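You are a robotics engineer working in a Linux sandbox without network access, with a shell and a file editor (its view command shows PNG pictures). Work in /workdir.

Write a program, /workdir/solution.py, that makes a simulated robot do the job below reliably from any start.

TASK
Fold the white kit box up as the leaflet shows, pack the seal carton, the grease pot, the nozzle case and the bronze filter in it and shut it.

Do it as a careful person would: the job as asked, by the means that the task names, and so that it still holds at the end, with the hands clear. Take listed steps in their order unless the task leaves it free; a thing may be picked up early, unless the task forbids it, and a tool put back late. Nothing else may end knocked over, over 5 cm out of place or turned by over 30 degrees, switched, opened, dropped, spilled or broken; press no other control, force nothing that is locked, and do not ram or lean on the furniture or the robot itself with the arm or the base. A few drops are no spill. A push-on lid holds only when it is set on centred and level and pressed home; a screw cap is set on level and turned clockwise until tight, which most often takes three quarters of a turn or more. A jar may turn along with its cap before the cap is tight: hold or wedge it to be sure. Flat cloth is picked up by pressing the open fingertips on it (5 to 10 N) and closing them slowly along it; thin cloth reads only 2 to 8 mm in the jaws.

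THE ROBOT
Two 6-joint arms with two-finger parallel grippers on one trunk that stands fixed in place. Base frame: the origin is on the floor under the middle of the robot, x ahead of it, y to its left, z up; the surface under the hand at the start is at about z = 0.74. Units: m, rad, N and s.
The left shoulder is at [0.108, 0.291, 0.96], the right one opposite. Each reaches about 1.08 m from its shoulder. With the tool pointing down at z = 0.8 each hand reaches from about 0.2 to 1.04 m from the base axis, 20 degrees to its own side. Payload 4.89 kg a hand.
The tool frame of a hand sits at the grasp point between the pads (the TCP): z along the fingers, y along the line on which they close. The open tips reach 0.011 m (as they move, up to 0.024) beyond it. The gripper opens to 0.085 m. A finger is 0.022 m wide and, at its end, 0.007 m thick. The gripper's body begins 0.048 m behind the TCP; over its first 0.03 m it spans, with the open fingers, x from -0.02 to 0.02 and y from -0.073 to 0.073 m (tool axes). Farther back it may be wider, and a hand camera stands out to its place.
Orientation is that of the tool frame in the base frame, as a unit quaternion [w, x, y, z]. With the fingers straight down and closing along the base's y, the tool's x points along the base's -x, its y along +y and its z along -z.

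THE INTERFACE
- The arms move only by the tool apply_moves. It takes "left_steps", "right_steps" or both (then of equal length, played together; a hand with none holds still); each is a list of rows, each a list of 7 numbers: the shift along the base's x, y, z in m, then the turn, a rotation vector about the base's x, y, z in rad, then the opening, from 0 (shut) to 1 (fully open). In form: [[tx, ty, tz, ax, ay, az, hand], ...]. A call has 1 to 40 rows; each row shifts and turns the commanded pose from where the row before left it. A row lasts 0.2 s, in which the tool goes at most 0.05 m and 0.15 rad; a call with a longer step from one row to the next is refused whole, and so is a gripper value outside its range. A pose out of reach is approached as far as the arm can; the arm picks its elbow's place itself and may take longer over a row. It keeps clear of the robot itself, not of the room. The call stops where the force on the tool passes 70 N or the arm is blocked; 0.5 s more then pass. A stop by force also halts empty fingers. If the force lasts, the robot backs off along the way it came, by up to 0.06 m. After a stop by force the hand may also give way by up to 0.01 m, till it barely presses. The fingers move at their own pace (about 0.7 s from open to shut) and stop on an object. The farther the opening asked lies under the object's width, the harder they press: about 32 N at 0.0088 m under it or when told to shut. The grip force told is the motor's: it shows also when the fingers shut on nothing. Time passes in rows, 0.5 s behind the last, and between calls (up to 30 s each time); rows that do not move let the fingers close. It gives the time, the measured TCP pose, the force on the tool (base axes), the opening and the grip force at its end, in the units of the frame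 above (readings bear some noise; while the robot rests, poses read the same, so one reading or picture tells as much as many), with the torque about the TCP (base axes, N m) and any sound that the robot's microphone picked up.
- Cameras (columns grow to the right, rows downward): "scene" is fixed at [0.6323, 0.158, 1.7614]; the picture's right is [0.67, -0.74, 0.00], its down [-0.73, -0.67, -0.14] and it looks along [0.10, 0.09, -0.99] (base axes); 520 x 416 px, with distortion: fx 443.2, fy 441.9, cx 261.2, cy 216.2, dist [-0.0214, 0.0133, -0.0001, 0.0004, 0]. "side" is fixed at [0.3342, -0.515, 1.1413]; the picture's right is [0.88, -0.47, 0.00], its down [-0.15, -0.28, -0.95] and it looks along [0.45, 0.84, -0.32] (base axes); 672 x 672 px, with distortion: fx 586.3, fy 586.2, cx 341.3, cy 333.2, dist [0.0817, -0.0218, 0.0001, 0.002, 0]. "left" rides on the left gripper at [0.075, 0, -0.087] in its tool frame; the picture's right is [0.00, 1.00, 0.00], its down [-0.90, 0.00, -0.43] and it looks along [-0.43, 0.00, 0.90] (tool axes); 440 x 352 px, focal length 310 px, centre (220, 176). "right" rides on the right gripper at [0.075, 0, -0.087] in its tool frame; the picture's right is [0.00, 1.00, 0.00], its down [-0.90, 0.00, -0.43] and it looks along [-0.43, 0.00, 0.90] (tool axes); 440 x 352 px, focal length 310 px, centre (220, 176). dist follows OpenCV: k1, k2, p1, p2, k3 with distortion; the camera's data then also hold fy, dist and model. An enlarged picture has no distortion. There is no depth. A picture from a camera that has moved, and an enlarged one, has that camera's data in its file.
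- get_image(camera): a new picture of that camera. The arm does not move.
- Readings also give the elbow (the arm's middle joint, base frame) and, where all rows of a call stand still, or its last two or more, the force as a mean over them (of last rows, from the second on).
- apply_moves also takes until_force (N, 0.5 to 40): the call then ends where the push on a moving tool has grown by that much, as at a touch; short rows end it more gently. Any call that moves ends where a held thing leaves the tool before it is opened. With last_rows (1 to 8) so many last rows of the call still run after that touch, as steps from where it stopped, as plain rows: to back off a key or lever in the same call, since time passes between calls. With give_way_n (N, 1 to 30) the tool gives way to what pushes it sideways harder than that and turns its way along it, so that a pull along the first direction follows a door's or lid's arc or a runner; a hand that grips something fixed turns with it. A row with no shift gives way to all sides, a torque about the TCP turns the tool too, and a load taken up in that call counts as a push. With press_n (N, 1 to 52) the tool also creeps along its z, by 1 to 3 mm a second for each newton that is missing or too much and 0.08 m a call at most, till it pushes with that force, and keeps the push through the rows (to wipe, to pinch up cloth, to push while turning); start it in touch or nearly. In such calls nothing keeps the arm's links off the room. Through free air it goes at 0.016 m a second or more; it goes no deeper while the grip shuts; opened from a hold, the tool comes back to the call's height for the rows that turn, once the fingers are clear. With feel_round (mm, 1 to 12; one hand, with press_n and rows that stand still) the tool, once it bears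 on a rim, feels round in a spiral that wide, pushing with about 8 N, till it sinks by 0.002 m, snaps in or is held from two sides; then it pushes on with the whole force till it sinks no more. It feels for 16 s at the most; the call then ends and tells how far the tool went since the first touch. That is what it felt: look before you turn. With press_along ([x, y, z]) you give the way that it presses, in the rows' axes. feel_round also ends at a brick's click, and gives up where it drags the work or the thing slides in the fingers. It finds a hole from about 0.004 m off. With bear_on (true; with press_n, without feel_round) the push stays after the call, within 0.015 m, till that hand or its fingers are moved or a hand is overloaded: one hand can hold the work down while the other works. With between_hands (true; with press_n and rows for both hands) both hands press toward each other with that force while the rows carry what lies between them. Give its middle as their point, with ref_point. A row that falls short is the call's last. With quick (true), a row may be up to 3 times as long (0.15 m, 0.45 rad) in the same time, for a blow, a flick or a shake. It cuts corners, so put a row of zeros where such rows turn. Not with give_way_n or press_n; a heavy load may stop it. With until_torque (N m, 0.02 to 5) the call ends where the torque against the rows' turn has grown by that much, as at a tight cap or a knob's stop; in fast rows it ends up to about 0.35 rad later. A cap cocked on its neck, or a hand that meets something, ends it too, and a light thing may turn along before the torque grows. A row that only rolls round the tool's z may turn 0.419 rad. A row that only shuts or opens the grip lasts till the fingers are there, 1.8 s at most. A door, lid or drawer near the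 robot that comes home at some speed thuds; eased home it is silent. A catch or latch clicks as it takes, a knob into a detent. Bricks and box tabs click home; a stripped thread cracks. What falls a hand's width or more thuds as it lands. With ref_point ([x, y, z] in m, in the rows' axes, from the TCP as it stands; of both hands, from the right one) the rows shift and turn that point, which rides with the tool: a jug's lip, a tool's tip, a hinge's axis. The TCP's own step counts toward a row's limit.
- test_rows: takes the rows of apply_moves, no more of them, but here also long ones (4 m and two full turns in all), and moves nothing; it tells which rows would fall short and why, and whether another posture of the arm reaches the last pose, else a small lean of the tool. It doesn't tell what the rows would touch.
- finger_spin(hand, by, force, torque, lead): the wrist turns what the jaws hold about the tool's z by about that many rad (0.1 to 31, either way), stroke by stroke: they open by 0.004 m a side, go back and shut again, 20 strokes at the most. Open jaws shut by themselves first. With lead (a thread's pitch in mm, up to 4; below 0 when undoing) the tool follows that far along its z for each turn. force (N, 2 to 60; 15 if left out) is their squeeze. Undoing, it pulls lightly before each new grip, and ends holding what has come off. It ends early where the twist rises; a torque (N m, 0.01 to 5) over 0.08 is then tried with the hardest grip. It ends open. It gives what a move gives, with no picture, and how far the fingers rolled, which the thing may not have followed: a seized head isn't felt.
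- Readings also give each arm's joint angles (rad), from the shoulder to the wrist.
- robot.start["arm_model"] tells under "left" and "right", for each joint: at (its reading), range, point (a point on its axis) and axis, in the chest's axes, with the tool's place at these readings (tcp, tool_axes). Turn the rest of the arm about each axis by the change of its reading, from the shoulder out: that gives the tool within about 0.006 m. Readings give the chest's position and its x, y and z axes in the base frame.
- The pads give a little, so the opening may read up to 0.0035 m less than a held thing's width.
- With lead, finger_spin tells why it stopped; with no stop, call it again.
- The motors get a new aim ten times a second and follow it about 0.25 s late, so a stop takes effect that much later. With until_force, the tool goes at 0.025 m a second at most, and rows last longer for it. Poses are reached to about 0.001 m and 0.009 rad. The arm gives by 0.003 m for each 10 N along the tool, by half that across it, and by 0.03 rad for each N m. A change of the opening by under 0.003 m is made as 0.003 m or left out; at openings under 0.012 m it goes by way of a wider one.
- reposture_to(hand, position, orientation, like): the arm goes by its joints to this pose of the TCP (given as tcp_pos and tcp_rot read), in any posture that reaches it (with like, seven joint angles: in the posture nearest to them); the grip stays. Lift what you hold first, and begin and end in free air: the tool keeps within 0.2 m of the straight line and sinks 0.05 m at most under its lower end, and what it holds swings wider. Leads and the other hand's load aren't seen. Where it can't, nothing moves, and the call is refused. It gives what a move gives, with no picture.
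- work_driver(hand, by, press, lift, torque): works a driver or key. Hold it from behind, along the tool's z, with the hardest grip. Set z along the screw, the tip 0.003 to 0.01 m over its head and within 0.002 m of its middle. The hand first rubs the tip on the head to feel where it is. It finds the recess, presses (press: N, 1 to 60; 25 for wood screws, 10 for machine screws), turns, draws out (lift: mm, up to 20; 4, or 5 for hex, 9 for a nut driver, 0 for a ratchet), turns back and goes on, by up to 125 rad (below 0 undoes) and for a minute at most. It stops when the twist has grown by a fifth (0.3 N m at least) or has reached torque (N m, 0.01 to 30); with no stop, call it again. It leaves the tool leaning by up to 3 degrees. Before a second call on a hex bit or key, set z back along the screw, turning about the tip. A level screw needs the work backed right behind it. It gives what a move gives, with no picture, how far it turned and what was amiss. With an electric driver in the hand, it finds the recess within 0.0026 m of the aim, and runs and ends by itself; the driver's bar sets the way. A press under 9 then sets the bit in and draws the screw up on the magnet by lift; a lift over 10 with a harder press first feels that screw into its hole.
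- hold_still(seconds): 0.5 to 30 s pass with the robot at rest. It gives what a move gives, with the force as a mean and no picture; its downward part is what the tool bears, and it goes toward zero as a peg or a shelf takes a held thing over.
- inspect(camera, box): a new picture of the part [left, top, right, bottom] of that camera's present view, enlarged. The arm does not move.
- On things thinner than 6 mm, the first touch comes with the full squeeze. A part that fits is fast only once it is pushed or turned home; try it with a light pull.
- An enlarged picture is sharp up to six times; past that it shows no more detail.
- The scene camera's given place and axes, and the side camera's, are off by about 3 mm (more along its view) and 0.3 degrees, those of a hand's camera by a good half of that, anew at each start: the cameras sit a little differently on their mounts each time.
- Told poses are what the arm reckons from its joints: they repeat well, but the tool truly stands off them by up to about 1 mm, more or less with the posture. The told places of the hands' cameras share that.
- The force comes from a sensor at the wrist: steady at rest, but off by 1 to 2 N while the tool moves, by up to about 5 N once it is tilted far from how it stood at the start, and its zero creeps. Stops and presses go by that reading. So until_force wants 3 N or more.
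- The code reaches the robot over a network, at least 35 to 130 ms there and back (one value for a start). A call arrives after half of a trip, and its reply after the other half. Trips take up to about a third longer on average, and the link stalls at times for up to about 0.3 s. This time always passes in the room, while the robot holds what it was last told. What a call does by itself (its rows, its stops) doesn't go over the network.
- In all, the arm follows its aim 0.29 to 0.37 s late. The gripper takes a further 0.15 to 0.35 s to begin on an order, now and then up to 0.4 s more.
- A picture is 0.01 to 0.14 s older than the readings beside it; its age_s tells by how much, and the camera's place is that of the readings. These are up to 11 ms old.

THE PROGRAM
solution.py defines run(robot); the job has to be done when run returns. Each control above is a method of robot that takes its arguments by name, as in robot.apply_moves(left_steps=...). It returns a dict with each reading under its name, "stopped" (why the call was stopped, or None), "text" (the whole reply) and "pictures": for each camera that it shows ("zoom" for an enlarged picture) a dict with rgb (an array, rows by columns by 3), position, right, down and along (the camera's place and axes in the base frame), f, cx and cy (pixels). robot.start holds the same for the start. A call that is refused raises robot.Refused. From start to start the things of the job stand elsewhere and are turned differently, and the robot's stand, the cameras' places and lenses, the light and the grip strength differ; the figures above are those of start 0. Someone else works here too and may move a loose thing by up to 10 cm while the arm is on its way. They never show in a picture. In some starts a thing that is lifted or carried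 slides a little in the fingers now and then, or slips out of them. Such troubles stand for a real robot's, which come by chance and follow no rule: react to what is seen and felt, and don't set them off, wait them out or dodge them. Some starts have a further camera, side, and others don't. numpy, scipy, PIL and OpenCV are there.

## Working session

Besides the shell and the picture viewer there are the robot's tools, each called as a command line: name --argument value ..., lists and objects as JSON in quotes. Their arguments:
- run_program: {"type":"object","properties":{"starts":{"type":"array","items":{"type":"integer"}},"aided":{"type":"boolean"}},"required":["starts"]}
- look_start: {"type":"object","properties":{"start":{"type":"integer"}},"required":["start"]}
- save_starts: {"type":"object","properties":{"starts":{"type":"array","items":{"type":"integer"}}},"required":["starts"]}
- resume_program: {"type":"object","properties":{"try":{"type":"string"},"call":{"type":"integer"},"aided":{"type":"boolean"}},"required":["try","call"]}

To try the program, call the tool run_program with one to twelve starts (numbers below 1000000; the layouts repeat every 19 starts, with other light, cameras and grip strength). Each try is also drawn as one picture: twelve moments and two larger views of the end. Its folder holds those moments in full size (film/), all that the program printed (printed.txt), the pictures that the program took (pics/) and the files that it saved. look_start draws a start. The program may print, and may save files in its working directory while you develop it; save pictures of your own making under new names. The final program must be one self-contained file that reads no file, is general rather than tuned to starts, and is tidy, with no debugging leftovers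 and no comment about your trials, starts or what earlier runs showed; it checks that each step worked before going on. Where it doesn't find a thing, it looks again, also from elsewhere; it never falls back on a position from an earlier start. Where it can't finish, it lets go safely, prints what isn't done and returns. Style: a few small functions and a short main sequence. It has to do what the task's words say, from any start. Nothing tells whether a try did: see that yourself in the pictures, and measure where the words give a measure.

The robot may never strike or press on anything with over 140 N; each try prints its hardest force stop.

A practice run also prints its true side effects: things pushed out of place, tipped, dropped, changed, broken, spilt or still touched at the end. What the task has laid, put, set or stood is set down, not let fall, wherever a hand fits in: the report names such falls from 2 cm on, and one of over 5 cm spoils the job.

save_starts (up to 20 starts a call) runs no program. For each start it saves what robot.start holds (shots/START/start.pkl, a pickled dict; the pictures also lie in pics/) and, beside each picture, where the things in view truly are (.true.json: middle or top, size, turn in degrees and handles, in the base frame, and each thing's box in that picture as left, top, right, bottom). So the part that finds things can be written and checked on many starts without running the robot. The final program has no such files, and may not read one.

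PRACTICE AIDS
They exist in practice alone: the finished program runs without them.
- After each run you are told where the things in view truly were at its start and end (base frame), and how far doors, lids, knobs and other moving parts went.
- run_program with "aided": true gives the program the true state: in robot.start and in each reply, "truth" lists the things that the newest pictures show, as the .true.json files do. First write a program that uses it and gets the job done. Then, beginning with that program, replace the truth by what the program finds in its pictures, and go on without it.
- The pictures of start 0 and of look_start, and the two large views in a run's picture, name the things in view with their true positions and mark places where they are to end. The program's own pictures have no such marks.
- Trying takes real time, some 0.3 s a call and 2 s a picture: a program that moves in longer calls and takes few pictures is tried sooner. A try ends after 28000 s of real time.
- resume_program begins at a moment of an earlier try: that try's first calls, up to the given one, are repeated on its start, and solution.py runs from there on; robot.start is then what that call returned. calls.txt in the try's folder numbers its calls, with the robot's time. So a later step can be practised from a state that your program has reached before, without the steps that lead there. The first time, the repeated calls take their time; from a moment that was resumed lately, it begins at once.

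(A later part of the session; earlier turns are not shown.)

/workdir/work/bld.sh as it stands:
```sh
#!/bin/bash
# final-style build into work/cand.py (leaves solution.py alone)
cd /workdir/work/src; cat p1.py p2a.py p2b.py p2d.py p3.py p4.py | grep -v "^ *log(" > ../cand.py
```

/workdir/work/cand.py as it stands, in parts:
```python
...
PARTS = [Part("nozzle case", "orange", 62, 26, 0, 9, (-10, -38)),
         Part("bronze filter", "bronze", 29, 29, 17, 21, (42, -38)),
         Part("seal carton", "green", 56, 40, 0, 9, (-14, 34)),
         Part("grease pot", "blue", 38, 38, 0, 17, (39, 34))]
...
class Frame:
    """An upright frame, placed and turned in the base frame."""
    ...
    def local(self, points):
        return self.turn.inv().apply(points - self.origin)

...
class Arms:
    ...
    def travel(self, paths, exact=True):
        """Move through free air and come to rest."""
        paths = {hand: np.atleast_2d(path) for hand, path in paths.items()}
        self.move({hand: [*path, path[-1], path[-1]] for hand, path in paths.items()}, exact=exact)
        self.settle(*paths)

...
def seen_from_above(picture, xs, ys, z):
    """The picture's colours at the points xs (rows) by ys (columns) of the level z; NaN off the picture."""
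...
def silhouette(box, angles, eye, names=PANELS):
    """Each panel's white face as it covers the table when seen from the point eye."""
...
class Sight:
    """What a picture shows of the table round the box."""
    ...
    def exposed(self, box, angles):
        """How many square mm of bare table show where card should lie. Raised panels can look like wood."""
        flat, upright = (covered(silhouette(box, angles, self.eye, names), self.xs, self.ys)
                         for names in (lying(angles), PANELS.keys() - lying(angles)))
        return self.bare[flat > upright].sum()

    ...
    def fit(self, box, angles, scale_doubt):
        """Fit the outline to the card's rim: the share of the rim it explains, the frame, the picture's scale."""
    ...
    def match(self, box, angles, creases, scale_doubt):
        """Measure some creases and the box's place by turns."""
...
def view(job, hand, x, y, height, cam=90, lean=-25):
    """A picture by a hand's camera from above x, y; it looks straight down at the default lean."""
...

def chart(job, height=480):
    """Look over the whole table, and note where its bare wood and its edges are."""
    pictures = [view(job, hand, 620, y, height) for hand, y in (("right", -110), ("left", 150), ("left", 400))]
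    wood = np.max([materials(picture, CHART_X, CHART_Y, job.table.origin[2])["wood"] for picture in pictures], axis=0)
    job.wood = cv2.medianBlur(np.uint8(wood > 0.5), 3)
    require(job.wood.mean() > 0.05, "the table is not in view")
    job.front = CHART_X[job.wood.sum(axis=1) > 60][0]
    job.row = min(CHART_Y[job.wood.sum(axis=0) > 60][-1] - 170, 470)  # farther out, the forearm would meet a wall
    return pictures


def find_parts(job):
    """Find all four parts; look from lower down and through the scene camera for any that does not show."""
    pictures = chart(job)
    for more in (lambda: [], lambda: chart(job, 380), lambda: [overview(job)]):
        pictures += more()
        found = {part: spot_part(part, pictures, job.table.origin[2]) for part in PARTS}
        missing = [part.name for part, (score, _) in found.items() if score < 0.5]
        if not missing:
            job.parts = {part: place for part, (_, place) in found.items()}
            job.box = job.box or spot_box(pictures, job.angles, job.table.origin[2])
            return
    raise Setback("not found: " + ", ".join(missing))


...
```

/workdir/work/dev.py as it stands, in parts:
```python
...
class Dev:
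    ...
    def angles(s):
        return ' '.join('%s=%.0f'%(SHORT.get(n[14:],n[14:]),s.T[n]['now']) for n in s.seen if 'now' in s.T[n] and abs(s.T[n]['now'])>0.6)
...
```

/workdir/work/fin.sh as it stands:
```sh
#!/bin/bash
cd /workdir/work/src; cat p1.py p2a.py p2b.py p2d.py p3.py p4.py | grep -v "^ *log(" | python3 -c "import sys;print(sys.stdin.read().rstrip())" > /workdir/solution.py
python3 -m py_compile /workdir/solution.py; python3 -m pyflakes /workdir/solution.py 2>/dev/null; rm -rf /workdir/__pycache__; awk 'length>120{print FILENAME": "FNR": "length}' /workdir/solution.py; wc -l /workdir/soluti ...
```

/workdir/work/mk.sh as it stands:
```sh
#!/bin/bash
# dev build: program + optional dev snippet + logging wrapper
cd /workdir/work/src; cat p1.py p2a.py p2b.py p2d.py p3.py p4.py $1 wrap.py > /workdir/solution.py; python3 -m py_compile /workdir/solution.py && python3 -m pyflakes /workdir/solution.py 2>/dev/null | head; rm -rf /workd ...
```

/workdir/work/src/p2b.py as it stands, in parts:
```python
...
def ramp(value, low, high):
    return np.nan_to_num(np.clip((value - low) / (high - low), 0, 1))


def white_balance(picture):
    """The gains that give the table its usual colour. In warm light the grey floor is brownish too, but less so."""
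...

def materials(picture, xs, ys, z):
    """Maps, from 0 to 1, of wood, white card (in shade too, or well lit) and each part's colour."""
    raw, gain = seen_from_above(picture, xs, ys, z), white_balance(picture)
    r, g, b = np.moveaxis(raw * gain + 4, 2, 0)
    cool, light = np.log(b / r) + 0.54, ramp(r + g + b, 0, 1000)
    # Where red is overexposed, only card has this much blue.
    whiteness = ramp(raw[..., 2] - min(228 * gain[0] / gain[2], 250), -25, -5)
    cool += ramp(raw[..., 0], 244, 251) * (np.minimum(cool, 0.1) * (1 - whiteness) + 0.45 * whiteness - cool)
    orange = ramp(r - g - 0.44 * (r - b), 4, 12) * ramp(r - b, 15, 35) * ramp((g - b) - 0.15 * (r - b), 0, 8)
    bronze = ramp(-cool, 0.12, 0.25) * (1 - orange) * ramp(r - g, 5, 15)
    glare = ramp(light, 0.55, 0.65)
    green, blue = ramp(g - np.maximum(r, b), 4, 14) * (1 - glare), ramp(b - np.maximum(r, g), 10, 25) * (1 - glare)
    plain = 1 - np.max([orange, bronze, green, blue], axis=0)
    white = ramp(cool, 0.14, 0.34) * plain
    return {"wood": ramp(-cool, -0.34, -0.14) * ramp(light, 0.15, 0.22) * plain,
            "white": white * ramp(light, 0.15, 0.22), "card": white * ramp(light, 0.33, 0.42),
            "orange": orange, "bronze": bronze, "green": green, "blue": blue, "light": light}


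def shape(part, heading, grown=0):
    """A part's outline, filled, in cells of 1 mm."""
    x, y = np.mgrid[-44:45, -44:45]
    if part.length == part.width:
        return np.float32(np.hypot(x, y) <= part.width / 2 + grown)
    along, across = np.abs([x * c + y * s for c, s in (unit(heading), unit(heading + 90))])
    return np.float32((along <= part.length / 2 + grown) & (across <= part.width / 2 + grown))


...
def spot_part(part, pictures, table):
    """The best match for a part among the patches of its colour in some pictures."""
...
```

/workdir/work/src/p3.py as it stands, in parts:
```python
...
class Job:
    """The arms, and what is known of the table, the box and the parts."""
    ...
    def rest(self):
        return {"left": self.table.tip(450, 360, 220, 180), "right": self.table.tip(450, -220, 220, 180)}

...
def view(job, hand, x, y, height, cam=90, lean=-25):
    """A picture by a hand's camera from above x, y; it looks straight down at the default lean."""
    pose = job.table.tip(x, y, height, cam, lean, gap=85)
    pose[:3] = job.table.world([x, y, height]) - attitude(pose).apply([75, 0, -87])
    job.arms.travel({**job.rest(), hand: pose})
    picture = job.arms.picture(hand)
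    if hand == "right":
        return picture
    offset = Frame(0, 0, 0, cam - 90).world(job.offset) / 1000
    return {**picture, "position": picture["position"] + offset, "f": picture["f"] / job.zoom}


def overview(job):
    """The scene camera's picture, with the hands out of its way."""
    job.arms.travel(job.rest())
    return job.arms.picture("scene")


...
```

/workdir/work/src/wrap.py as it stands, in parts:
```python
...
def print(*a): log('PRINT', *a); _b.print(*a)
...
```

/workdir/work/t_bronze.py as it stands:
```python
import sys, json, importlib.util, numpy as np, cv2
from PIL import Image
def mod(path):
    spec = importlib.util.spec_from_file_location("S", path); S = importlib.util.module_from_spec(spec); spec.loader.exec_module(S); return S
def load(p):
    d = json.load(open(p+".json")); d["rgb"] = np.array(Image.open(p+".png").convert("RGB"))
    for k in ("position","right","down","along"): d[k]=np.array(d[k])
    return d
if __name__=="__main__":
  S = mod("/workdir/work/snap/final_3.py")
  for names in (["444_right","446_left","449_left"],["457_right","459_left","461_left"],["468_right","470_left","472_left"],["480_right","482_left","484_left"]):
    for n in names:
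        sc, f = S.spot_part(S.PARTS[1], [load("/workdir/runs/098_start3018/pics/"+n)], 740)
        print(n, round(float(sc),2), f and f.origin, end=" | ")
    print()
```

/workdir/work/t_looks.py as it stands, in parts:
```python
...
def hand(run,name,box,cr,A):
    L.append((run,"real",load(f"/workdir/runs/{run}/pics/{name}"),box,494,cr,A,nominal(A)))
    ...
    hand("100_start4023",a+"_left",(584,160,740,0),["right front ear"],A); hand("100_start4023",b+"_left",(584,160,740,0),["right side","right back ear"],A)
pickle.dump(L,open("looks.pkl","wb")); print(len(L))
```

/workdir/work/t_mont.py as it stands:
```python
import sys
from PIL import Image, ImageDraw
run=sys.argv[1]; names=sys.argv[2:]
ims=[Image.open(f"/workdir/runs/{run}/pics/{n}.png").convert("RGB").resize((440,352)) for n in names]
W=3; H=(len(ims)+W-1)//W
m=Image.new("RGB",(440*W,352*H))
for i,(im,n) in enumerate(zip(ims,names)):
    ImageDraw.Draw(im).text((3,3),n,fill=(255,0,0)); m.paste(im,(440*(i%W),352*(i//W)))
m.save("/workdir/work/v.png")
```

View /workdir/work/v.png

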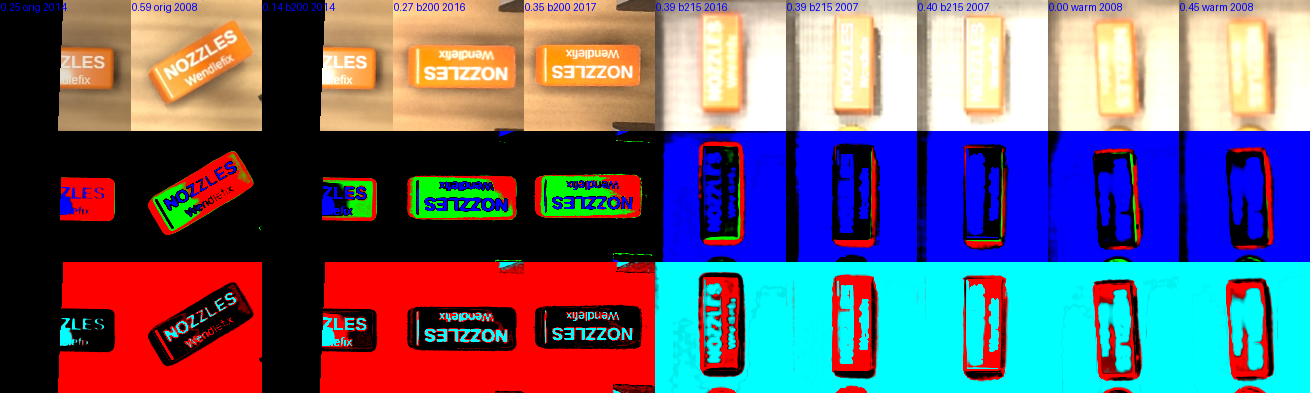

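```bash
cd /workdir/work; python3 - <<'EOF'
s=open("src/p2b.py").read()
a=s.index("def materials"); b=s.index("def shape")
s=s[:a]+'''def materials(picture, xs, ys, z):
    """Maps, from 0 to 1, of wood, white card (in shade too, or well lit) and each part's colour.

    Where red is overexposed, the amount of blue tells card from wood, and orange looks like bronze.
    """
    raw, gain = seen_from_above(picture, xs, ys, z), white_balance(picture)
    r, g, b = np.moveaxis(raw * gain + 4, 2, 0)
    cool, light = np.log(b / r) + 0.54, ramp(r + g + b, 0, 1000)
    burnt, pale = ramp(raw[..., 0], 244, 251), ramp(raw[..., 2] - min(228 * gain[0] / gain[2], 250), -25, -5)
    cool += burnt * (0.45 * pale + np.minimum(cool, 0.1) * (1 - pale) - cool)
    orange = ramp(r - g - 0.44 * (r - b), 4, 12) * ramp(r - b, 15, 35) * ramp((g - b) - 0.15 * (r - b), 0, 8)
    bronze = ramp(-cool, 0.12, 0.25) * (1 - orange) * ramp(r - g, 5, 15)
    glare = ramp(light, 0.55, 0.65)
    green, blue = ramp(g - np.maximum(r, b), 4, 14) * (1 - glare), ramp(b - np.maximum(r, g), 10, 25) * (1 - glare)
    plain = 1 - np.max([orange, bronze, green, blue], axis=0)
    white = ramp(cool, 0.14, 0.34) * plain
    return {"wood": ramp(-cool, -0.34, -0.14) * ramp(light, 0.15, 0.22) * plain,
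            "white": white * ramp(light, 0.15, 0.22), "card": white * ramp(light, 0.33, 0.42),
            "orange": orange + bronze * burnt, "bronze": bronze, "green": green, "blue": blue, "light": light}


'''+s[b:]
open("src/p2b.py","w").write(s)
s=open("src/p3.py").read()
old='''def chart(job, height=480):
    """Look over the whole table, and note where its bare wood and its edges are."""
    pictures = [view(job, hand, 620, y, height) for hand, y in (("right", -110), ("left", 150), ("left", 400))]
'''
new='''def survey(job, x, height):
    return [view(job, hand, x, y, height) for hand, y in (("right", -110), ("left", 150), ("left", 400))]


def chart(job):
    """Look over the whole table, and note where its bare wood and its edges are."""
    pictures = survey(job, 620, 480)
'''
assert old in s
s=s.replace(old,new).replace("lambda: chart(job, 380)","lambda: survey(job, 700, 400)").replace("look from lower down and through","look from farther out and through")
open("src/p3.py","w").write(s)
EOF
./bld.sh; time timeout 570 python3 t_pstress.py cand.py orig,b200,b215,warm; python3 - <<'EOF'
import pickle
res=pickle.load(open("/workdir/work/pstress.pkl","rb"))
print([(x[0],x[1],x[2][:6],round(float(x[3]),2),round(x[4]),x[5]) for x in res if x[3]<0.5 and (x[1]=="chart" or x[3]<0.35) or x[4]>9])
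EOF
```

```text
orig  chart | nozzle 0.65 0.76 0.90 e6 | bronze 0.75 0.80 0.97 e4 | seal c 0.83 0.86 0.96 e5 | grease 0.75 0.89 0.97 e4 
orig  close | nozzle 0.25 0.81 0.92 e4 | bronze 0.77 0.80 0.89 e5 | seal c 0.84 0.87 0.91 e5 | grease 0.89 0.91 0.97 e3 
b200  chart | nozzle 0.59 0.64 0.80 e4 | bronze 0.75 0.80 0.91 e6 | seal c 0.84 0.91 0.95 e6 | grease 0.77 0.91 0.97 e4 
b200  close | nozzle 0.25 0.84 0.90 e4 | bronze 0.77 0.85 0.90 e5 | seal c 0.84 0.86 0.90 e5 | grease 0.89 0.91 0.97 e3 
b215  chart | nozzle 0.52 0.55 0.79 e4 | bronze 0.00 0.79 0.91 e999 | seal c 0.83 0.91 0.96 e6 | grease 0.78 0.92 0.97 e4 
b215  close | nozzle 0.24 0.86 0.91 e7 | bronze 0.77 0.86 0.90 e5 | seal c 0.84 0.86 0.90 e5 | grease 0.89 0.91 0.97 e3 
warm  chart | nozzle 0.46 0.71 0.83 e6 | bronze 0.00 0.79 0.91 e999 | seal c 0.83 0.88 0.96 e5 | grease 0.75 0.89 0.97 e4 
warm  close | nozzle 0.25 0.87 0.91 e4 | bronze 0.77 0.84 0.89 e5 | seal c 0.84 0.86 0.90 e5 | grease 0.89 0.91 0.97 e3 
[('orig', 'close', 'nozzle', 0.25, 3, 188), ('b200', 'close', 'nozzle', 0.25, 3, 188), ('b215', 'chart', 'bronze', 0.0, 999, 81), ('b215', 'close', 'nozzle', 0.24, 3, 188), ('warm', 'chart', 'nozzle', 0.46, 3, 81), ('warm', 'chart', 'bronze', 0.0, 999, 81), ('warm', 'close', 'nozzle', 0.25, 3, 188)]
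real	2m27.702s
user	4m43.691s
sys	0m8.085s
```

```bash
cd /workdir/work; python3 - <<'EOF'
s=open("src/p3.py").read()
old="    job.arms.travel({**job.rest(), hand: pose})\n"
assert old in s
open("src/p3.py","w").write(s.replace(old,"    job.arms.travel({**job.rest(), hand: pose}, exact=False)\n"))
EOF
cd src; cat > d.py <<'EOF'
STOP_AFTER = ""
def dev(robot):
    job = Job(robot)
    pics = survey(job, 700, 400) + [overview(job)]
    print([np.round(p["position"], 3).tolist() for p in pics])
    for some in (pics[:3], pics[3:]):
        print([(round(float(s), 2), f and f.origin[:2].round().tolist()) for s, f in (spot_part(part, some, 740) for part in PARTS)])
EOF
../mk.sh d.py
```

```text
(no output)
```

run_program --starts '[32,4023]' --aided true

```text
start 32: the program ran to its end; ended at 13 s after 8 calls; force stops 0; side effects: none; picture: runs/101_start32/film.png
truly, at the start (base frame, m): white kit box middle [0.837, 0.146, 0.742], turned 71.0 degrees; seal carton middle [0.692, 0.394, 0.749], turned 32.0 degrees; white kit box inside top [0.835, 0.147, 0.743], turned 71.0 degrees; grease pot middle [0.901, 0.353, 0.75], turned 134.0 degrees; nozzle case middle [0.683, -0.038, 0.749], turned 120.0 degrees; bronze filter middle [0.792, -0.012, 0.751], turned 145.0 degrees; blue flush bottle middle [0.603, -0.124, 0.782], turned 22.0 degrees; green primer bottle middle [0.603, -0.182, 0.777], turned 22.0 degrees; yellow oil bottle middle [0.603, -0.24, 0.779], turned 22.0 degrees; purple threadlocker bottle middle [0.603, -0.298, 0.775], turned 22.0 degrees; white kit box left lid wing middle [0.636, 0.112, 0.741], turned to 0.0 degrees (shut 90.0, open 0.0); white kit box left back ear middle [0.717, 0.074, 0.742], turned to 0.0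 degrees (shut 90.0, open 0.0); black caddy middle [0.785, -0.24, 0.753], turned 0.0 degrees; white kit box lid flap middle [0.594, 0.23, 0.741], turned to 0.0 degrees (shut 90.0, open 0.0); red sealant bottle middle [0.603, -0.356, 0.775], turned 22.0 degrees; white kit box left side middle [0.802, 0.044, 0.742], turned to -0.0 degrees (shut 90.0, open 0.0)
truly, at the end (base frame, m): white kit box middle [0.837, 0.146, 0.742], turned 71.0 degrees; seal carton middle [0.692, 0.394, 0.749], turned 32.0 degrees; white kit box inside top [0.835, 0.147, 0.743], turned 71.0 degrees; grease pot middle [0.901, 0.353, 0.75], turned 134.0 degrees; nozzle case middle [0.683, -0.038, 0.749], turned 120.0 degrees; bronze filter middle [0.792, -0.012, 0.751], turned 145.0 degrees; yellow oil bottle middle [0.603, -0.24, 0.779], turned 22.0 degrees; green primer bottle middle [0.603, -0.182, 0.777], turned 22.0 degrees; purple threadlocker bottle middle [0.603, -0.298, 0.775], turned 22.0 degrees; blue flush bottle middle [0.603, -0.124, 0.782], turned 22.0 degrees; red sealant bottle middle [0.603, -0.356, 0.775], turned 22.0 degrees; white kit box lid flap middle [0.594, 0.23, 0.741], turned to 0.0 degrees (shut 90.0, open 0.0); white kit box right lid wing middle [0.7, 0.297, 0.741], turned to 0.0 degrees (shut 90.0, open 0.0); white kit box lid middle [0.67, 0.204, 0.741], turned to 0.0 degrees (shut 90.0, open 0.0); black caddy middle [0.785, -0.24, 0.753], turned 0.0 degrees; white kit box left lid wing middle [0.636, 0.112, 0.741], turned to 0.0 degrees (shut 90.0, open 0.0)
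truly, parts that move: white kit box left lid wing turns from 90 (shut) to 0 (open) degrees: 0 at the start, 0 to 0 on the way, 0 at the end; white kit box left back ear turns from 90 (shut) to 0 (open) degrees: 0 at the start, 0 to 0 on the way, 0 at the end; white kit box lid flap turns from 90 (shut) to 0 (open) degrees: 0 at the start, 0 to 0 on the way, 0 at the end; white kit box left side turns from 90 (shut) to 0 (open) degrees: -0 at the start, -0 to -0 on the way, -0 at the end; white kit box right lid wing turns from 90 (shut) to 0 (open) degrees: 0 at the start, 0 to 0 on the way, 0 at the end; white kit box back wall turns from 90 (shut) to 0 (open) degrees: -0 at the start, -0 to -0 on the way, -0 at the end; white kit box lid turns from 90 (shut) to 0 (open) degrees: 0 at the start, 0 to 0 on the way, 0 at the end; white kit box right back ear turns from 90 (shut) to 0 (open) degrees: 0 at the start, 0 to 0 on the way, 0 at the end
[[0.701, -0.11, 1.141], [0.7, 0.149, 1.14], [0.699, 0.399, 1.14], [0.479, 0.103, 1.68]]
[(0.98, [686.0, -39.0]), (0.92, [792.0, -15.0]), (1.0, [691.0, 392.0]), (0.95, [898.0, 351.0])]
[(0.9, [688.0, -39.0]), (0.89, [793.0, -11.0]), (0.97, [698.0, 394.0]), (0.91, [905.0, 352.0])]

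start 4023: the program ran to its end; ended at 13 s after 8 calls; force stops 0; side effects: none; picture: runs/101_start4023/film.png
truly, at the start (base frame, m): white kit box middle [0.707, 0.187, 0.741], turned -93.0 degrees; seal carton middle [0.729, 0.395, 0.749], turned 36.0 degrees; white kit box inside top [0.709, 0.187, 0.743], turned -93.0 degrees; grease pot middle [0.558, 0.447, 0.75], turned -159.0 degrees; nozzle case middle [0.54, 0.001, 0.749], turned -64.0 degrees; bronze filter middle [0.595, -0.074, 0.751], turned -8.0 degrees; blue flush bottle middle [0.553, -0.124, 0.782], turned 22.0 degrees; green primer bottle middle [0.553, -0.182, 0.777], turned 22.0 degrees; yellow oil bottle middle [0.553, -0.24, 0.779], turned 22.0 degrees; purple threadlocker bottle middle [0.553, -0.298, 0.775], turned 22.0 degrees; black caddy middle [0.735, -0.24, 0.753], turned 0.0 degrees; white kit box right front ear middle [0.608, 0.085, 0.741], turned to -0.0 degrees (shut 90.0, open 0.0); white kit box left front ear middle [0.621, 0.3, 0.741], turned to -0.0 degrees (shut 90.0, open 0.0); red sealant bottle middle [0.553, -0.356, 0.775], turned 22.0 degrees; white kit box right side middle [0.701, 0.079, 0.741], turned to 0.0 degrees (shut 90.0, open 0.0); white kit box inner wall middle [0.567, 0.195, 0.741], turned to 0.0 degrees (shut 90.0, open 0.0)
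truly, at the end (base frame, m): white kit box middle [0.707, 0.187, 0.741], turned -93.0 degrees; seal carton middle [0.729, 0.395, 0.749], turned 36.0 degrees; white kit box inside top [0.709, 0.187, 0.743], turned -93.0 degrees; grease pot middle [0.558, 0.447, 0.75], turned -159.0 degrees; nozzle case middle [0.54, 0.001, 0.749], turned -64.0 degrees; bronze filter middle [0.595, -0.074, 0.751], turned -8.0 degrees; yellow oil bottle middle [0.553, -0.24, 0.779], turned 22.0 degrees; green primer bottle middle [0.553, -0.182, 0.777], turned 22.0 degrees; purple threadlocker bottle middle [0.553, -0.298, 0.775], turned 22.0 degrees; blue flush bottle middle [0.553, -0.124, 0.782], turned 22.0 degrees; red sealant bottle middle [0.553, -0.356, 0.775], turned 22.0 degrees; white kit box left front ear middle [0.621, 0.3, 0.741], turned to -0.0 degrees (shut 90.0, open 0.0); white kit box inner wall middle [0.567, 0.195, 0.741], turned to 0.0 degrees (shut 90.0, open 0.0); white kit box wall top middle [0.592, 0.194, 0.741], turned to -0.0 degrees (shut 90.0, open 0.0); white kit box front wall middle [0.616, 0.192, 0.741], turned to -0.0 degrees (shut 90.0, open 0.0); black caddy middle [0.735, -0.24, 0.753], turned 0.0 degrees
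truly, parts that move: white kit box right front ear turns from 90 (shut) to 0 (open) degrees: -0 at the start, -0 to -0 on the way, -0 at the end; white kit box left front ear turns from 90 (shut) to 0 (open) degrees: -0 at the start, -0 to -0 on the way, -0 at the end; white kit box right side turns from 90 (shut) to 0 (open) degrees: 0 at the start, 0 to 0 on the way, 0 at the end; white kit box inner wall turns from 90 (shut) to 0 (open) degrees: 0 at the start, 0 to 0 on the way, 0 at the end; white kit box wall top turns from 90 (shut) to 0 (open) degrees: -0 at the start, -0 to -0 on the way, -0 at the end; white kit box front wall turns from 90 (shut) to 0 (open) degrees: -0 at the start, -0 to -0 on the way, -0 at the end; white kit box right back ear turns from 90 (shut) to 0 (open) degrees: 0 at the start, 0 to 0 on the way, 0 at the end; white kit box back wall turns from 90 (shut) to 0 (open) degrees: -0 at the start, -0 to -0 on the way, -0 at the end
[[0.7, -0.11, 1.14], [0.7, 0.15, 1.14], [0.7, 0.401, 1.14], [0.47, 0.067, 1.806]]
[(0.81, [538.0, 1.0]), (0.97, [597.0, -75.0]), (1.0, [730.0, 397.0]), (0.98, [560.0, 448.0])]
[(0.0, None), (0.96, [590.0, -78.0]), (0.96, [728.0, 392.0]), (0.86, [555.0, 443.0])]
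```

```bash
cd /workdir/work; ./fin.sh; cp ../solution.py snap/final_5.py; rm -rf snap/src_f5; cp -r src snap/src_f5
```

```text
1059 /workdir/solution.py
```

run_program --starts '[3016,4023]'

```text
start 3016: the program ran to its end; ended at 1014 s after 447 calls; force stops 0; side effects: none; picture: runs/102_start3016/film.png
truly, at the start (base frame, m): white kit box middle [0.707, 0.187, 0.741], turned -93.0 degrees; seal carton middle [0.729, 0.395, 0.749], turned 36.0 degrees; white kit box inside top [0.709, 0.187, 0.743], turned -93.0 degrees; grease pot middle [0.558, 0.447, 0.75], turned -159.0 degrees; nozzle case middle [0.54, 0.001, 0.749], turned -64.0 degrees; bronze filter middle [0.595, -0.074, 0.751], turned -8.0 degrees; blue flush bottle middle [0.553, -0.124, 0.782], turned 22.0 degrees; white kit box left front ear middle [0.621, 0.3, 0.741], turned to -0.0 degrees (shut 90.0, open 0.0); white kit box right front ear middle [0.608, 0.085, 0.741], turned to -0.0 degrees (shut 90.0, open 0.0); green primer bottle middle [0.553, -0.182, 0.777], turned 22.0 degrees; white kit box right side middle [0.701, 0.079, 0.741], turned to 0.0 degrees (shut 90.0, open 0.0); yellow oil bottle middle [0.553, -0.24, 0.779], turned 22.0 degrees; white kit box left side middle [0.713, 0.295, 0.741], turned to 0.0 degrees (shut 90.0, open 0.0); white kit box inner wall middle [0.567, 0.195, 0.741], turned to 0.0 degrees (shut 90.0, open 0.0); white kit box wall top middle [0.592, 0.194, 0.741], turned to -0.0 degrees (shut 90.0, open 0.0); white kit box front wall middle [0.616, 0.192, 0.741], turned to -0.0 degrees (shut 90.0, open 0.0)
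truly, at the end (base frame, m): white kit box middle [0.588, 0.163, 0.741], turned -91.0 degrees; seal carton middle [0.569, 0.199, 0.752], turned 0.0 degrees; white kit box inside top [0.59, 0.163, 0.743], turned -91.0 degrees; grease pot middle [0.626, 0.197, 0.753], turned 157.0 degrees; nozzle case middle [0.573, 0.124, 0.752], turned 180.0 degrees; bronze filter middle [0.629, 0.125, 0.754], turned -12.0 degrees; yellow oil bottle middle [0.553, -0.24, 0.779], turned 22.0 degrees; green primer bottle middle [0.553, -0.182, 0.777], turned 22.0 degrees; purple threadlocker bottle middle [0.553, -0.298, 0.775], turned 22.0 degrees; blue flush bottle middle [0.553, -0.124, 0.782], turned 22.0 degrees; white kit box left front ear middle [0.523, 0.223, 0.763], turned to 89.5 degrees (shut 90.0, open 0.0); red sealant bottle middle [0.553, -0.356, 0.775], turned 22.0 degrees; white kit box left side middle [0.589, 0.25, 0.763], turned to 89.7 degrees (shut 90.0, open 0.0); white kit box left lid wing middle [0.594, 0.244, 0.769], turned to 93.7 degrees (shut 90.0, open 0.0); white kit box wall top middle [0.522, 0.164, 0.785], turned to 87.8 degrees (shut 90.0, open 0.0); white kit box lid flap middle [0.531, 0.164, 0.768], turned to 86.7 degrees (shut 90.0, open 0.0)
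truly, parts that move: white kit box left front ear turns from 90 (shut) to 0 (open) degrees: -0 at the start, -42.9 to 166.6 on the way, 89.5 at the end; white kit box right front ear turns from 90 (shut) to 0 (open) degrees: -0 at the start, -27.9 to 168.2 on the way, 89.5 at the end; white kit box right side turns from 90 (shut) to 0 (open) degrees: 0 at the start, 0 to 146.5 on the way, 89 at the end; white kit box left side turns from 90 (shut) to 0 (open) degrees: 0 at the start, 0 to 150 on the way, 89.7 at the end; white kit box inner wall turns from 90 (shut) to 0 (open) degrees: 0 at the start, -0.4 to 108.2 on the way, 91.3 at the end; white kit box wall top turns from 90 (shut) to 0 (open) degrees: -0 at the start, -1 to 97.4 on the way, 87.8 at the end; white kit box front wall turns from 90 (shut) to 0 (open) degrees: -0 at the start, -0.1 to 89.9 on the way, 89.3 at the end; white kit box left back ear turns from 90 (shut) to 0 (open) degrees: 0 at the start, -42.8 to 167.9 on the way, 89.3 at the end
Trouble (set the parts aside): stopped in row 5 (left hand): the held thing left the tool; the commanded pose is now the measured one.
Trouble (pack the parts): stopped in row 9 (left hand): the held thing left the tool; the commanded pose is now the measured one.
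The box is folded, packed and shut.

start 4023: the program ran to its end; ended at 1166 s after 519 calls; force stops 0; side effects: none; picture: runs/102_start4023/film.png
truly, at the start (base frame, m): white kit box middle [0.707, 0.187, 0.741], turned -93.0 degrees; seal carton middle [0.729, 0.395, 0.749], turned 36.0 degrees; white kit box inside top [0.709, 0.187, 0.743], turned -93.0 degrees; grease pot middle [0.558, 0.447, 0.75], turned -159.0 degrees; nozzle case middle [0.54, 0.001, 0.749], turned -64.0 degrees; bronze filter middle [0.595, -0.074, 0.751], turned -8.0 degrees; blue flush bottle middle [0.553, -0.124, 0.782], turned 22.0 degrees; green primer bottle middle [0.553, -0.182, 0.777], turned 22.0 degrees; yellow oil bottle middle [0.553, -0.24, 0.779], turned 22.0 degrees; purple threadlocker bottle middle [0.553, -0.298, 0.775], turned 22.0 degrees; black caddy middle [0.735, -0.24, 0.753], turned 0.0 degrees; white kit box right front ear middle [0.608, 0.085, 0.741], turned to -0.0 degrees (shut 90.0, open 0.0); white kit box left front ear middle [0.621, 0.3, 0.741], turned to -0.0 degrees (shut 90.0, open 0.0); red sealant bottle middle [0.553, -0.356, 0.775], turned 22.0 degrees; white kit box right side middle [0.701, 0.079, 0.741], turned to 0.0 degrees (shut 90.0, open 0.0); white kit box inner wall middle [0.567, 0.195, 0.741], turned to 0.0 degrees (shut 90.0, open 0.0)
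truly, at the end (base frame, m): white kit box middle [0.585, 0.161, 0.741], turned -90.0 degrees; seal carton middle [0.567, 0.194, 0.752], turned 0.0 degrees; white kit box inside top [0.587, 0.161, 0.743], turned -90.0 degrees; grease pot middle [0.622, 0.194, 0.753], turned 157.0 degrees; nozzle case middle [0.572, 0.122, 0.752], turned 180.0 degrees; bronze filter middle [0.628, 0.123, 0.754], turned -8.0 degrees; yellow oil bottle middle [0.553, -0.24, 0.779], turned 22.0 degrees; green primer bottle middle [0.553, -0.182, 0.777], turned 22.0 degrees; purple threadlocker bottle middle [0.553, -0.298, 0.775], turned 22.0 degrees; blue flush bottle middle [0.553, -0.124, 0.782], turned 22.0 degrees; white kit box left front ear middle [0.52, 0.221, 0.763], turned to 89.5 degrees (shut 90.0, open 0.0); red sealant bottle middle [0.553, -0.356, 0.775], turned 22.0 degrees; white kit box left side middle [0.586, 0.248, 0.763], turned to 89.1 degrees (shut 90.0, open 0.0); white kit box wall top middle [0.519, 0.162, 0.785], turned to 90.1 degrees (shut 90.0, open 0.0); white kit box front wall middle [0.516, 0.162, 0.763], turned to 89.3 degrees (shut 90.0, open 0.0); white kit box inner wall middle [0.523, 0.162, 0.763], turned to 88.9 degrees (shut 90.0, open 0.0)
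truly, parts that move: white kit box right front ear turns from 90 (shut) to 0 (open) degrees: -0 at the start, -52.1 to 168.1 on the way, 89.5 at the end; white kit box left front ear turns from 90 (shut) to 0 (open) degrees: -0 at the start, -30.2 to 167.9 on the way, 89.5 at the end; white kit box right side turns from 90 (shut) to 0 (open) degrees: 0 at the start, 0 to 152.5 on the way, 89.5 at the end; white kit box inner wall turns from 90 (shut) to 0 (open) degrees: 0 at the start, -0.4 to 108.9 on the way, 88.9 at the end; white kit box wall top turns from 90 (shut) to 0 (open) degrees: -0 at the start, -0.6 to 94.6 on the way, 90.1 at the end; white kit box front wall turns from 90 (shut) to 0 (open) degrees: -0 at the start, -0.1 to 89.9 on the way, 89.3 at the end; white kit box left side turns from 90 (shut) to 0 (open) degrees: 0 at the start, 0 to 147.1 on the way, 89.1 at the end; white kit box left back ear turns from 90 (shut) to 0 (open) degrees: 0 at the start, -30.1 to 167.3 on the way, 86.1 at the end
Trouble (shut the lid): the box does not look as it should.
Trouble (shut the lid): a pose is out of reach.
Trouble (shut the lid): a pose is out of reach.
Trouble (shut the lid): a pose is out of reach.
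Not done: shut the lid, and all that follows it.
```

```bash
cd /workdir/work; ls ../runs/102_start4023/pics | grep png | tail -26 | tr '\n' ' '; tail -85 ../runs/102_start4023/calls.txt | awk '{printf "%s:%d:%s ", $1,$2,substr($4,1,1)} END{print ""}'; ls ../runs/102_start4023/film
```

```text
509_left.png 511_left.png 513_left.png 515_right.png 517_left.png 519_left.png 521_scene.png 523_left.png 525_right.png 527_left.png 529_left.png 531_scene.png 535_left.png 537_right.png 539_left.png 541_left.png 543_scene.png 545_left.png 550_left.png 555_left.png 557_right.png 559_left.png 561_left.png 563_scene.png 565_left.png 570_left.png 435:989:a 436:992:a 437:992:g 438:996:a 439:996:g 440:998:a 441:998:g 442:1003:a 443:1003:g 444:1009:a 445:1009:g 446:1014:a 447:1016:a 448:1021:a 449:1026:a 450:1027:a 451:1029:a 452:1033:a 453:1033:g 454:1036:a 455:1036:g 456:1039:a 457:1039:g 458:1044:a 459:1044:g 460:1045:a 461:1045:g 462:1049:a 463:1050:g 464:1053:a 465:1053:g 466:1056:a 467:1056:g 468:1059:a 469:1059:g 470:1063:a 471:1064:g 472:1069:a 473:1069:g 474:1073:a 475:1073:g 476:1075:a 477:1075:g 478:1079:a 479:1079:g 480:1081:a 481:1082:a 482:1086:a 483:1086:g 484:1090:a 485:1090:g 486:1093:a 487:1093:g 488:1096:a 489:1096:g 490:1100:a 491:1100:g 492:1104:a 493:1104:g 494:1111:a 495:1112:a 496:1113:a 497:1117:a 498:1117:g 499:1122:a 500:1123:a 501:1124:a 502:1128:a 503:1128:g 504:1132:a 505:1132:g 506:1136:a 507:1136:g 508:1138:a 509:1138:g 510:1142:a 511:1142:g 512:1147:a 513:1147:g 514:1154:a 515:1156:a 516:1156:a 517:1161:a 518:1161:g 519:1165:a 
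00_0s.png
01_42s.png
02_100s.png
03_143s.png
04_224s.png
05_325s.png
06_477s.png
07_652s.png
08_804s.png
09_944s.png
10_1079s.png
11_1166s.png
```

View /workdir/runs/102_start4023/film.png

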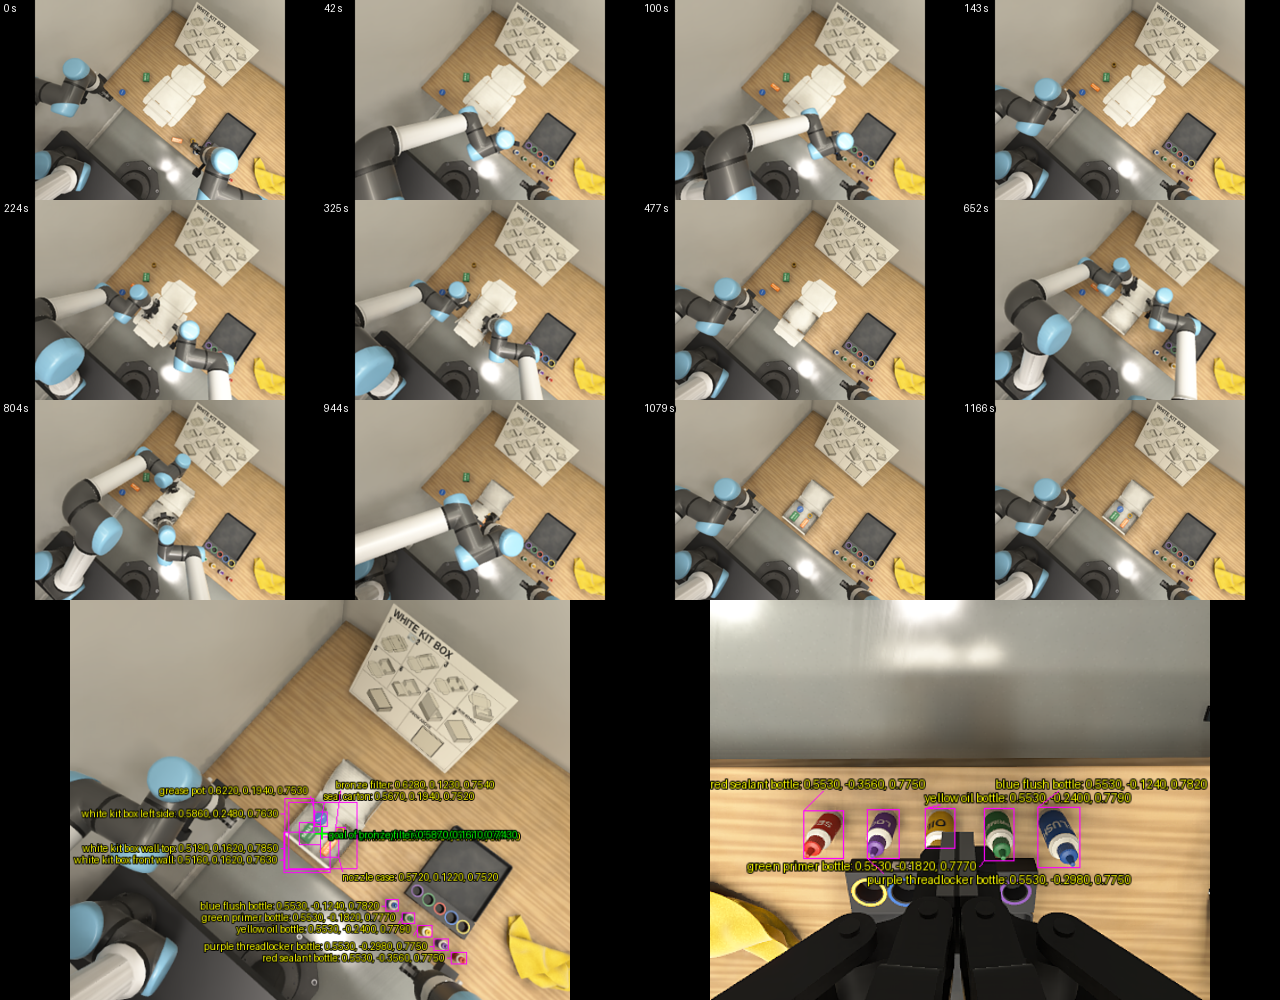

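```bash
cd /workdir/work; python3 t_mont.py 102_start4023 511_left 513_left 523_left 535_left 545_left 550_left; for n in 511 513 523 535 545 550; do cat ../runs/102_start4023/pics/${n}_left.json | cut -c1-45; echo; done | tr -s '\n'
```

```text
{"position": [0.5241, 0.1451, 1.1394], "right
{"position": [0.5241, 0.1451, 1.1394], "right
{"position": [0.5255, 0.1479, 1.1389], "right
{"position": [0.7196, 0.1775, 1.1396], "right
{"position": [0.7191, 0.1781, 1.1399], "right
{"position": [0.7193, 0.1962, 1.1405], "right
```

View /workdir/work/v.png

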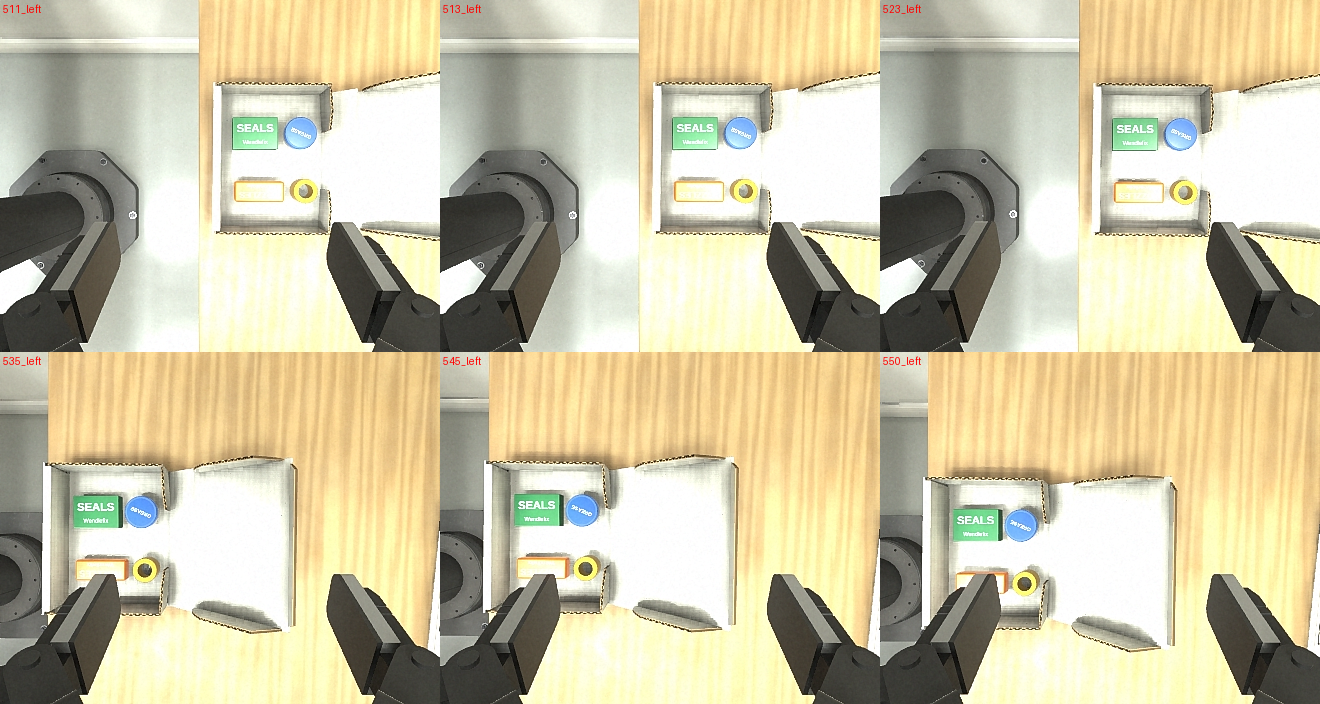

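```bash
cd /workdir/work; python3 - <<'EOF'
s=open("t_looks.py").read()
s=s.replace("pickle.dump(L,","""A={"left side":89,"right side":89,"left back ear":86,"right back ear":86,"left front ear":89,"right front ear":89,"front wall":89,"left wing":95,"right wing":95,"tuck":56,"back wall":41,"lid":5}
for n in ("511","513","523"): hand("102_start4023",n+"_left",(585,161,740,0),["back wall","lid"],A)
pickle.dump(L,""")
open("t_looks.py","w").write(s)
EOF
python3 t_looks.py; cat > t_one.py <<'EOF'
import sys, pickle, numpy as np, cv2
from t_bronze import mod
from PIL import Image
S=mod("cand.py"); L=pickle.load(open("looks.pkl","rb")); ims=[]
for i in map(int,sys.argv[1:]):
    run,k,p,b,front,cr,A,N=L[i]; box=S.Frame(*b); s=S.Sight(p,box,front); m=s.match(box,N,cr,.1)
    print(i,m.sound,s.fit(m.box,m.angles,.1)[0],len(s.rim),s.exposed(m.box,m.angles),box.local(m.box.origin).round(1),round(m.box.heading-box.heading,1),[m.angles[c] for c in cr])
    im=np.uint8(np.dstack([s.wood,s.white,s.white])*200).copy()
    for f in S.silhouette(m.box,m.angles,s.eye): cv2.polylines(im,[np.int32((f-[s.xs[0],s.ys[0]])[:,::-1])],True,(0,0,255))
    for x,y in s.rim: im[int(x-s.xs[0]),int(y-s.ys[0])]=(255,255,0)
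    ims.append(im[:330,60:540])
Image.fromarray(np.hstack(ims)).save("v.png")
EOF
python3 t_one.py 224 225 226; cp v.png v0.png
python3 - <<'EOF'
s=open("src/p2b.py").read()
old='''    burnt, pale = ramp(raw[..., 0], 244, 251), ramp(raw[..., 2] - min(228 * gain[0] / gain[2], 250), -25, -5)
    cool += burnt * (0.45 * pale + np.minimum(cool, 0.1) * (1 - pale) - cool)
'''
new=old+'''    doubtful = burnt * ramp(min(200 / gain[2], 252) - raw[..., 2], 3, 12)
'''
assert old in s
s=s.replace(old,new).replace("white = ramp(cool, 0.14, 0.34) * plain","white = ramp(cool, 0.14, 0.34) * plain * (1 - doubtful)")
open("src/p2b.py","w").write(s)
EOF
./bld.sh; python3 t_one.py 224 225 226; python3 -c "
from PIL import Image; import numpy as np
Image.fromarray(np.vstack([np.array(Image.open(n)) for n in ('v0.png','v.png')])).save('v.png')"
```

```text
227
224 True 0.5847457627118644 3891 85.758484 [-0.2 -0.1  0. ] -0.6 [39, 4]
225 False 0.5443877551020408 3188 96.17145 [ 9.1 -8.2  0. ] -1.3 [50, 4]
226 True 0.6851248642779587 2532 79.29175 [-0.4  0.8  0. ] -0.3 [35, 5]
224 True 0.9618874773139746 1102 85.758484 [-0.3  0.7  0. ] -0.3 [36, 5]
225 True 0.9600638977635783 1252 85.15076 [-0.9  1.1  0. ] -0.6 [33, 8]
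226 True 0.9934264585045193 1217 79.29175 [-0.5  0.9  0. ] -0.6 [34, 4]
```

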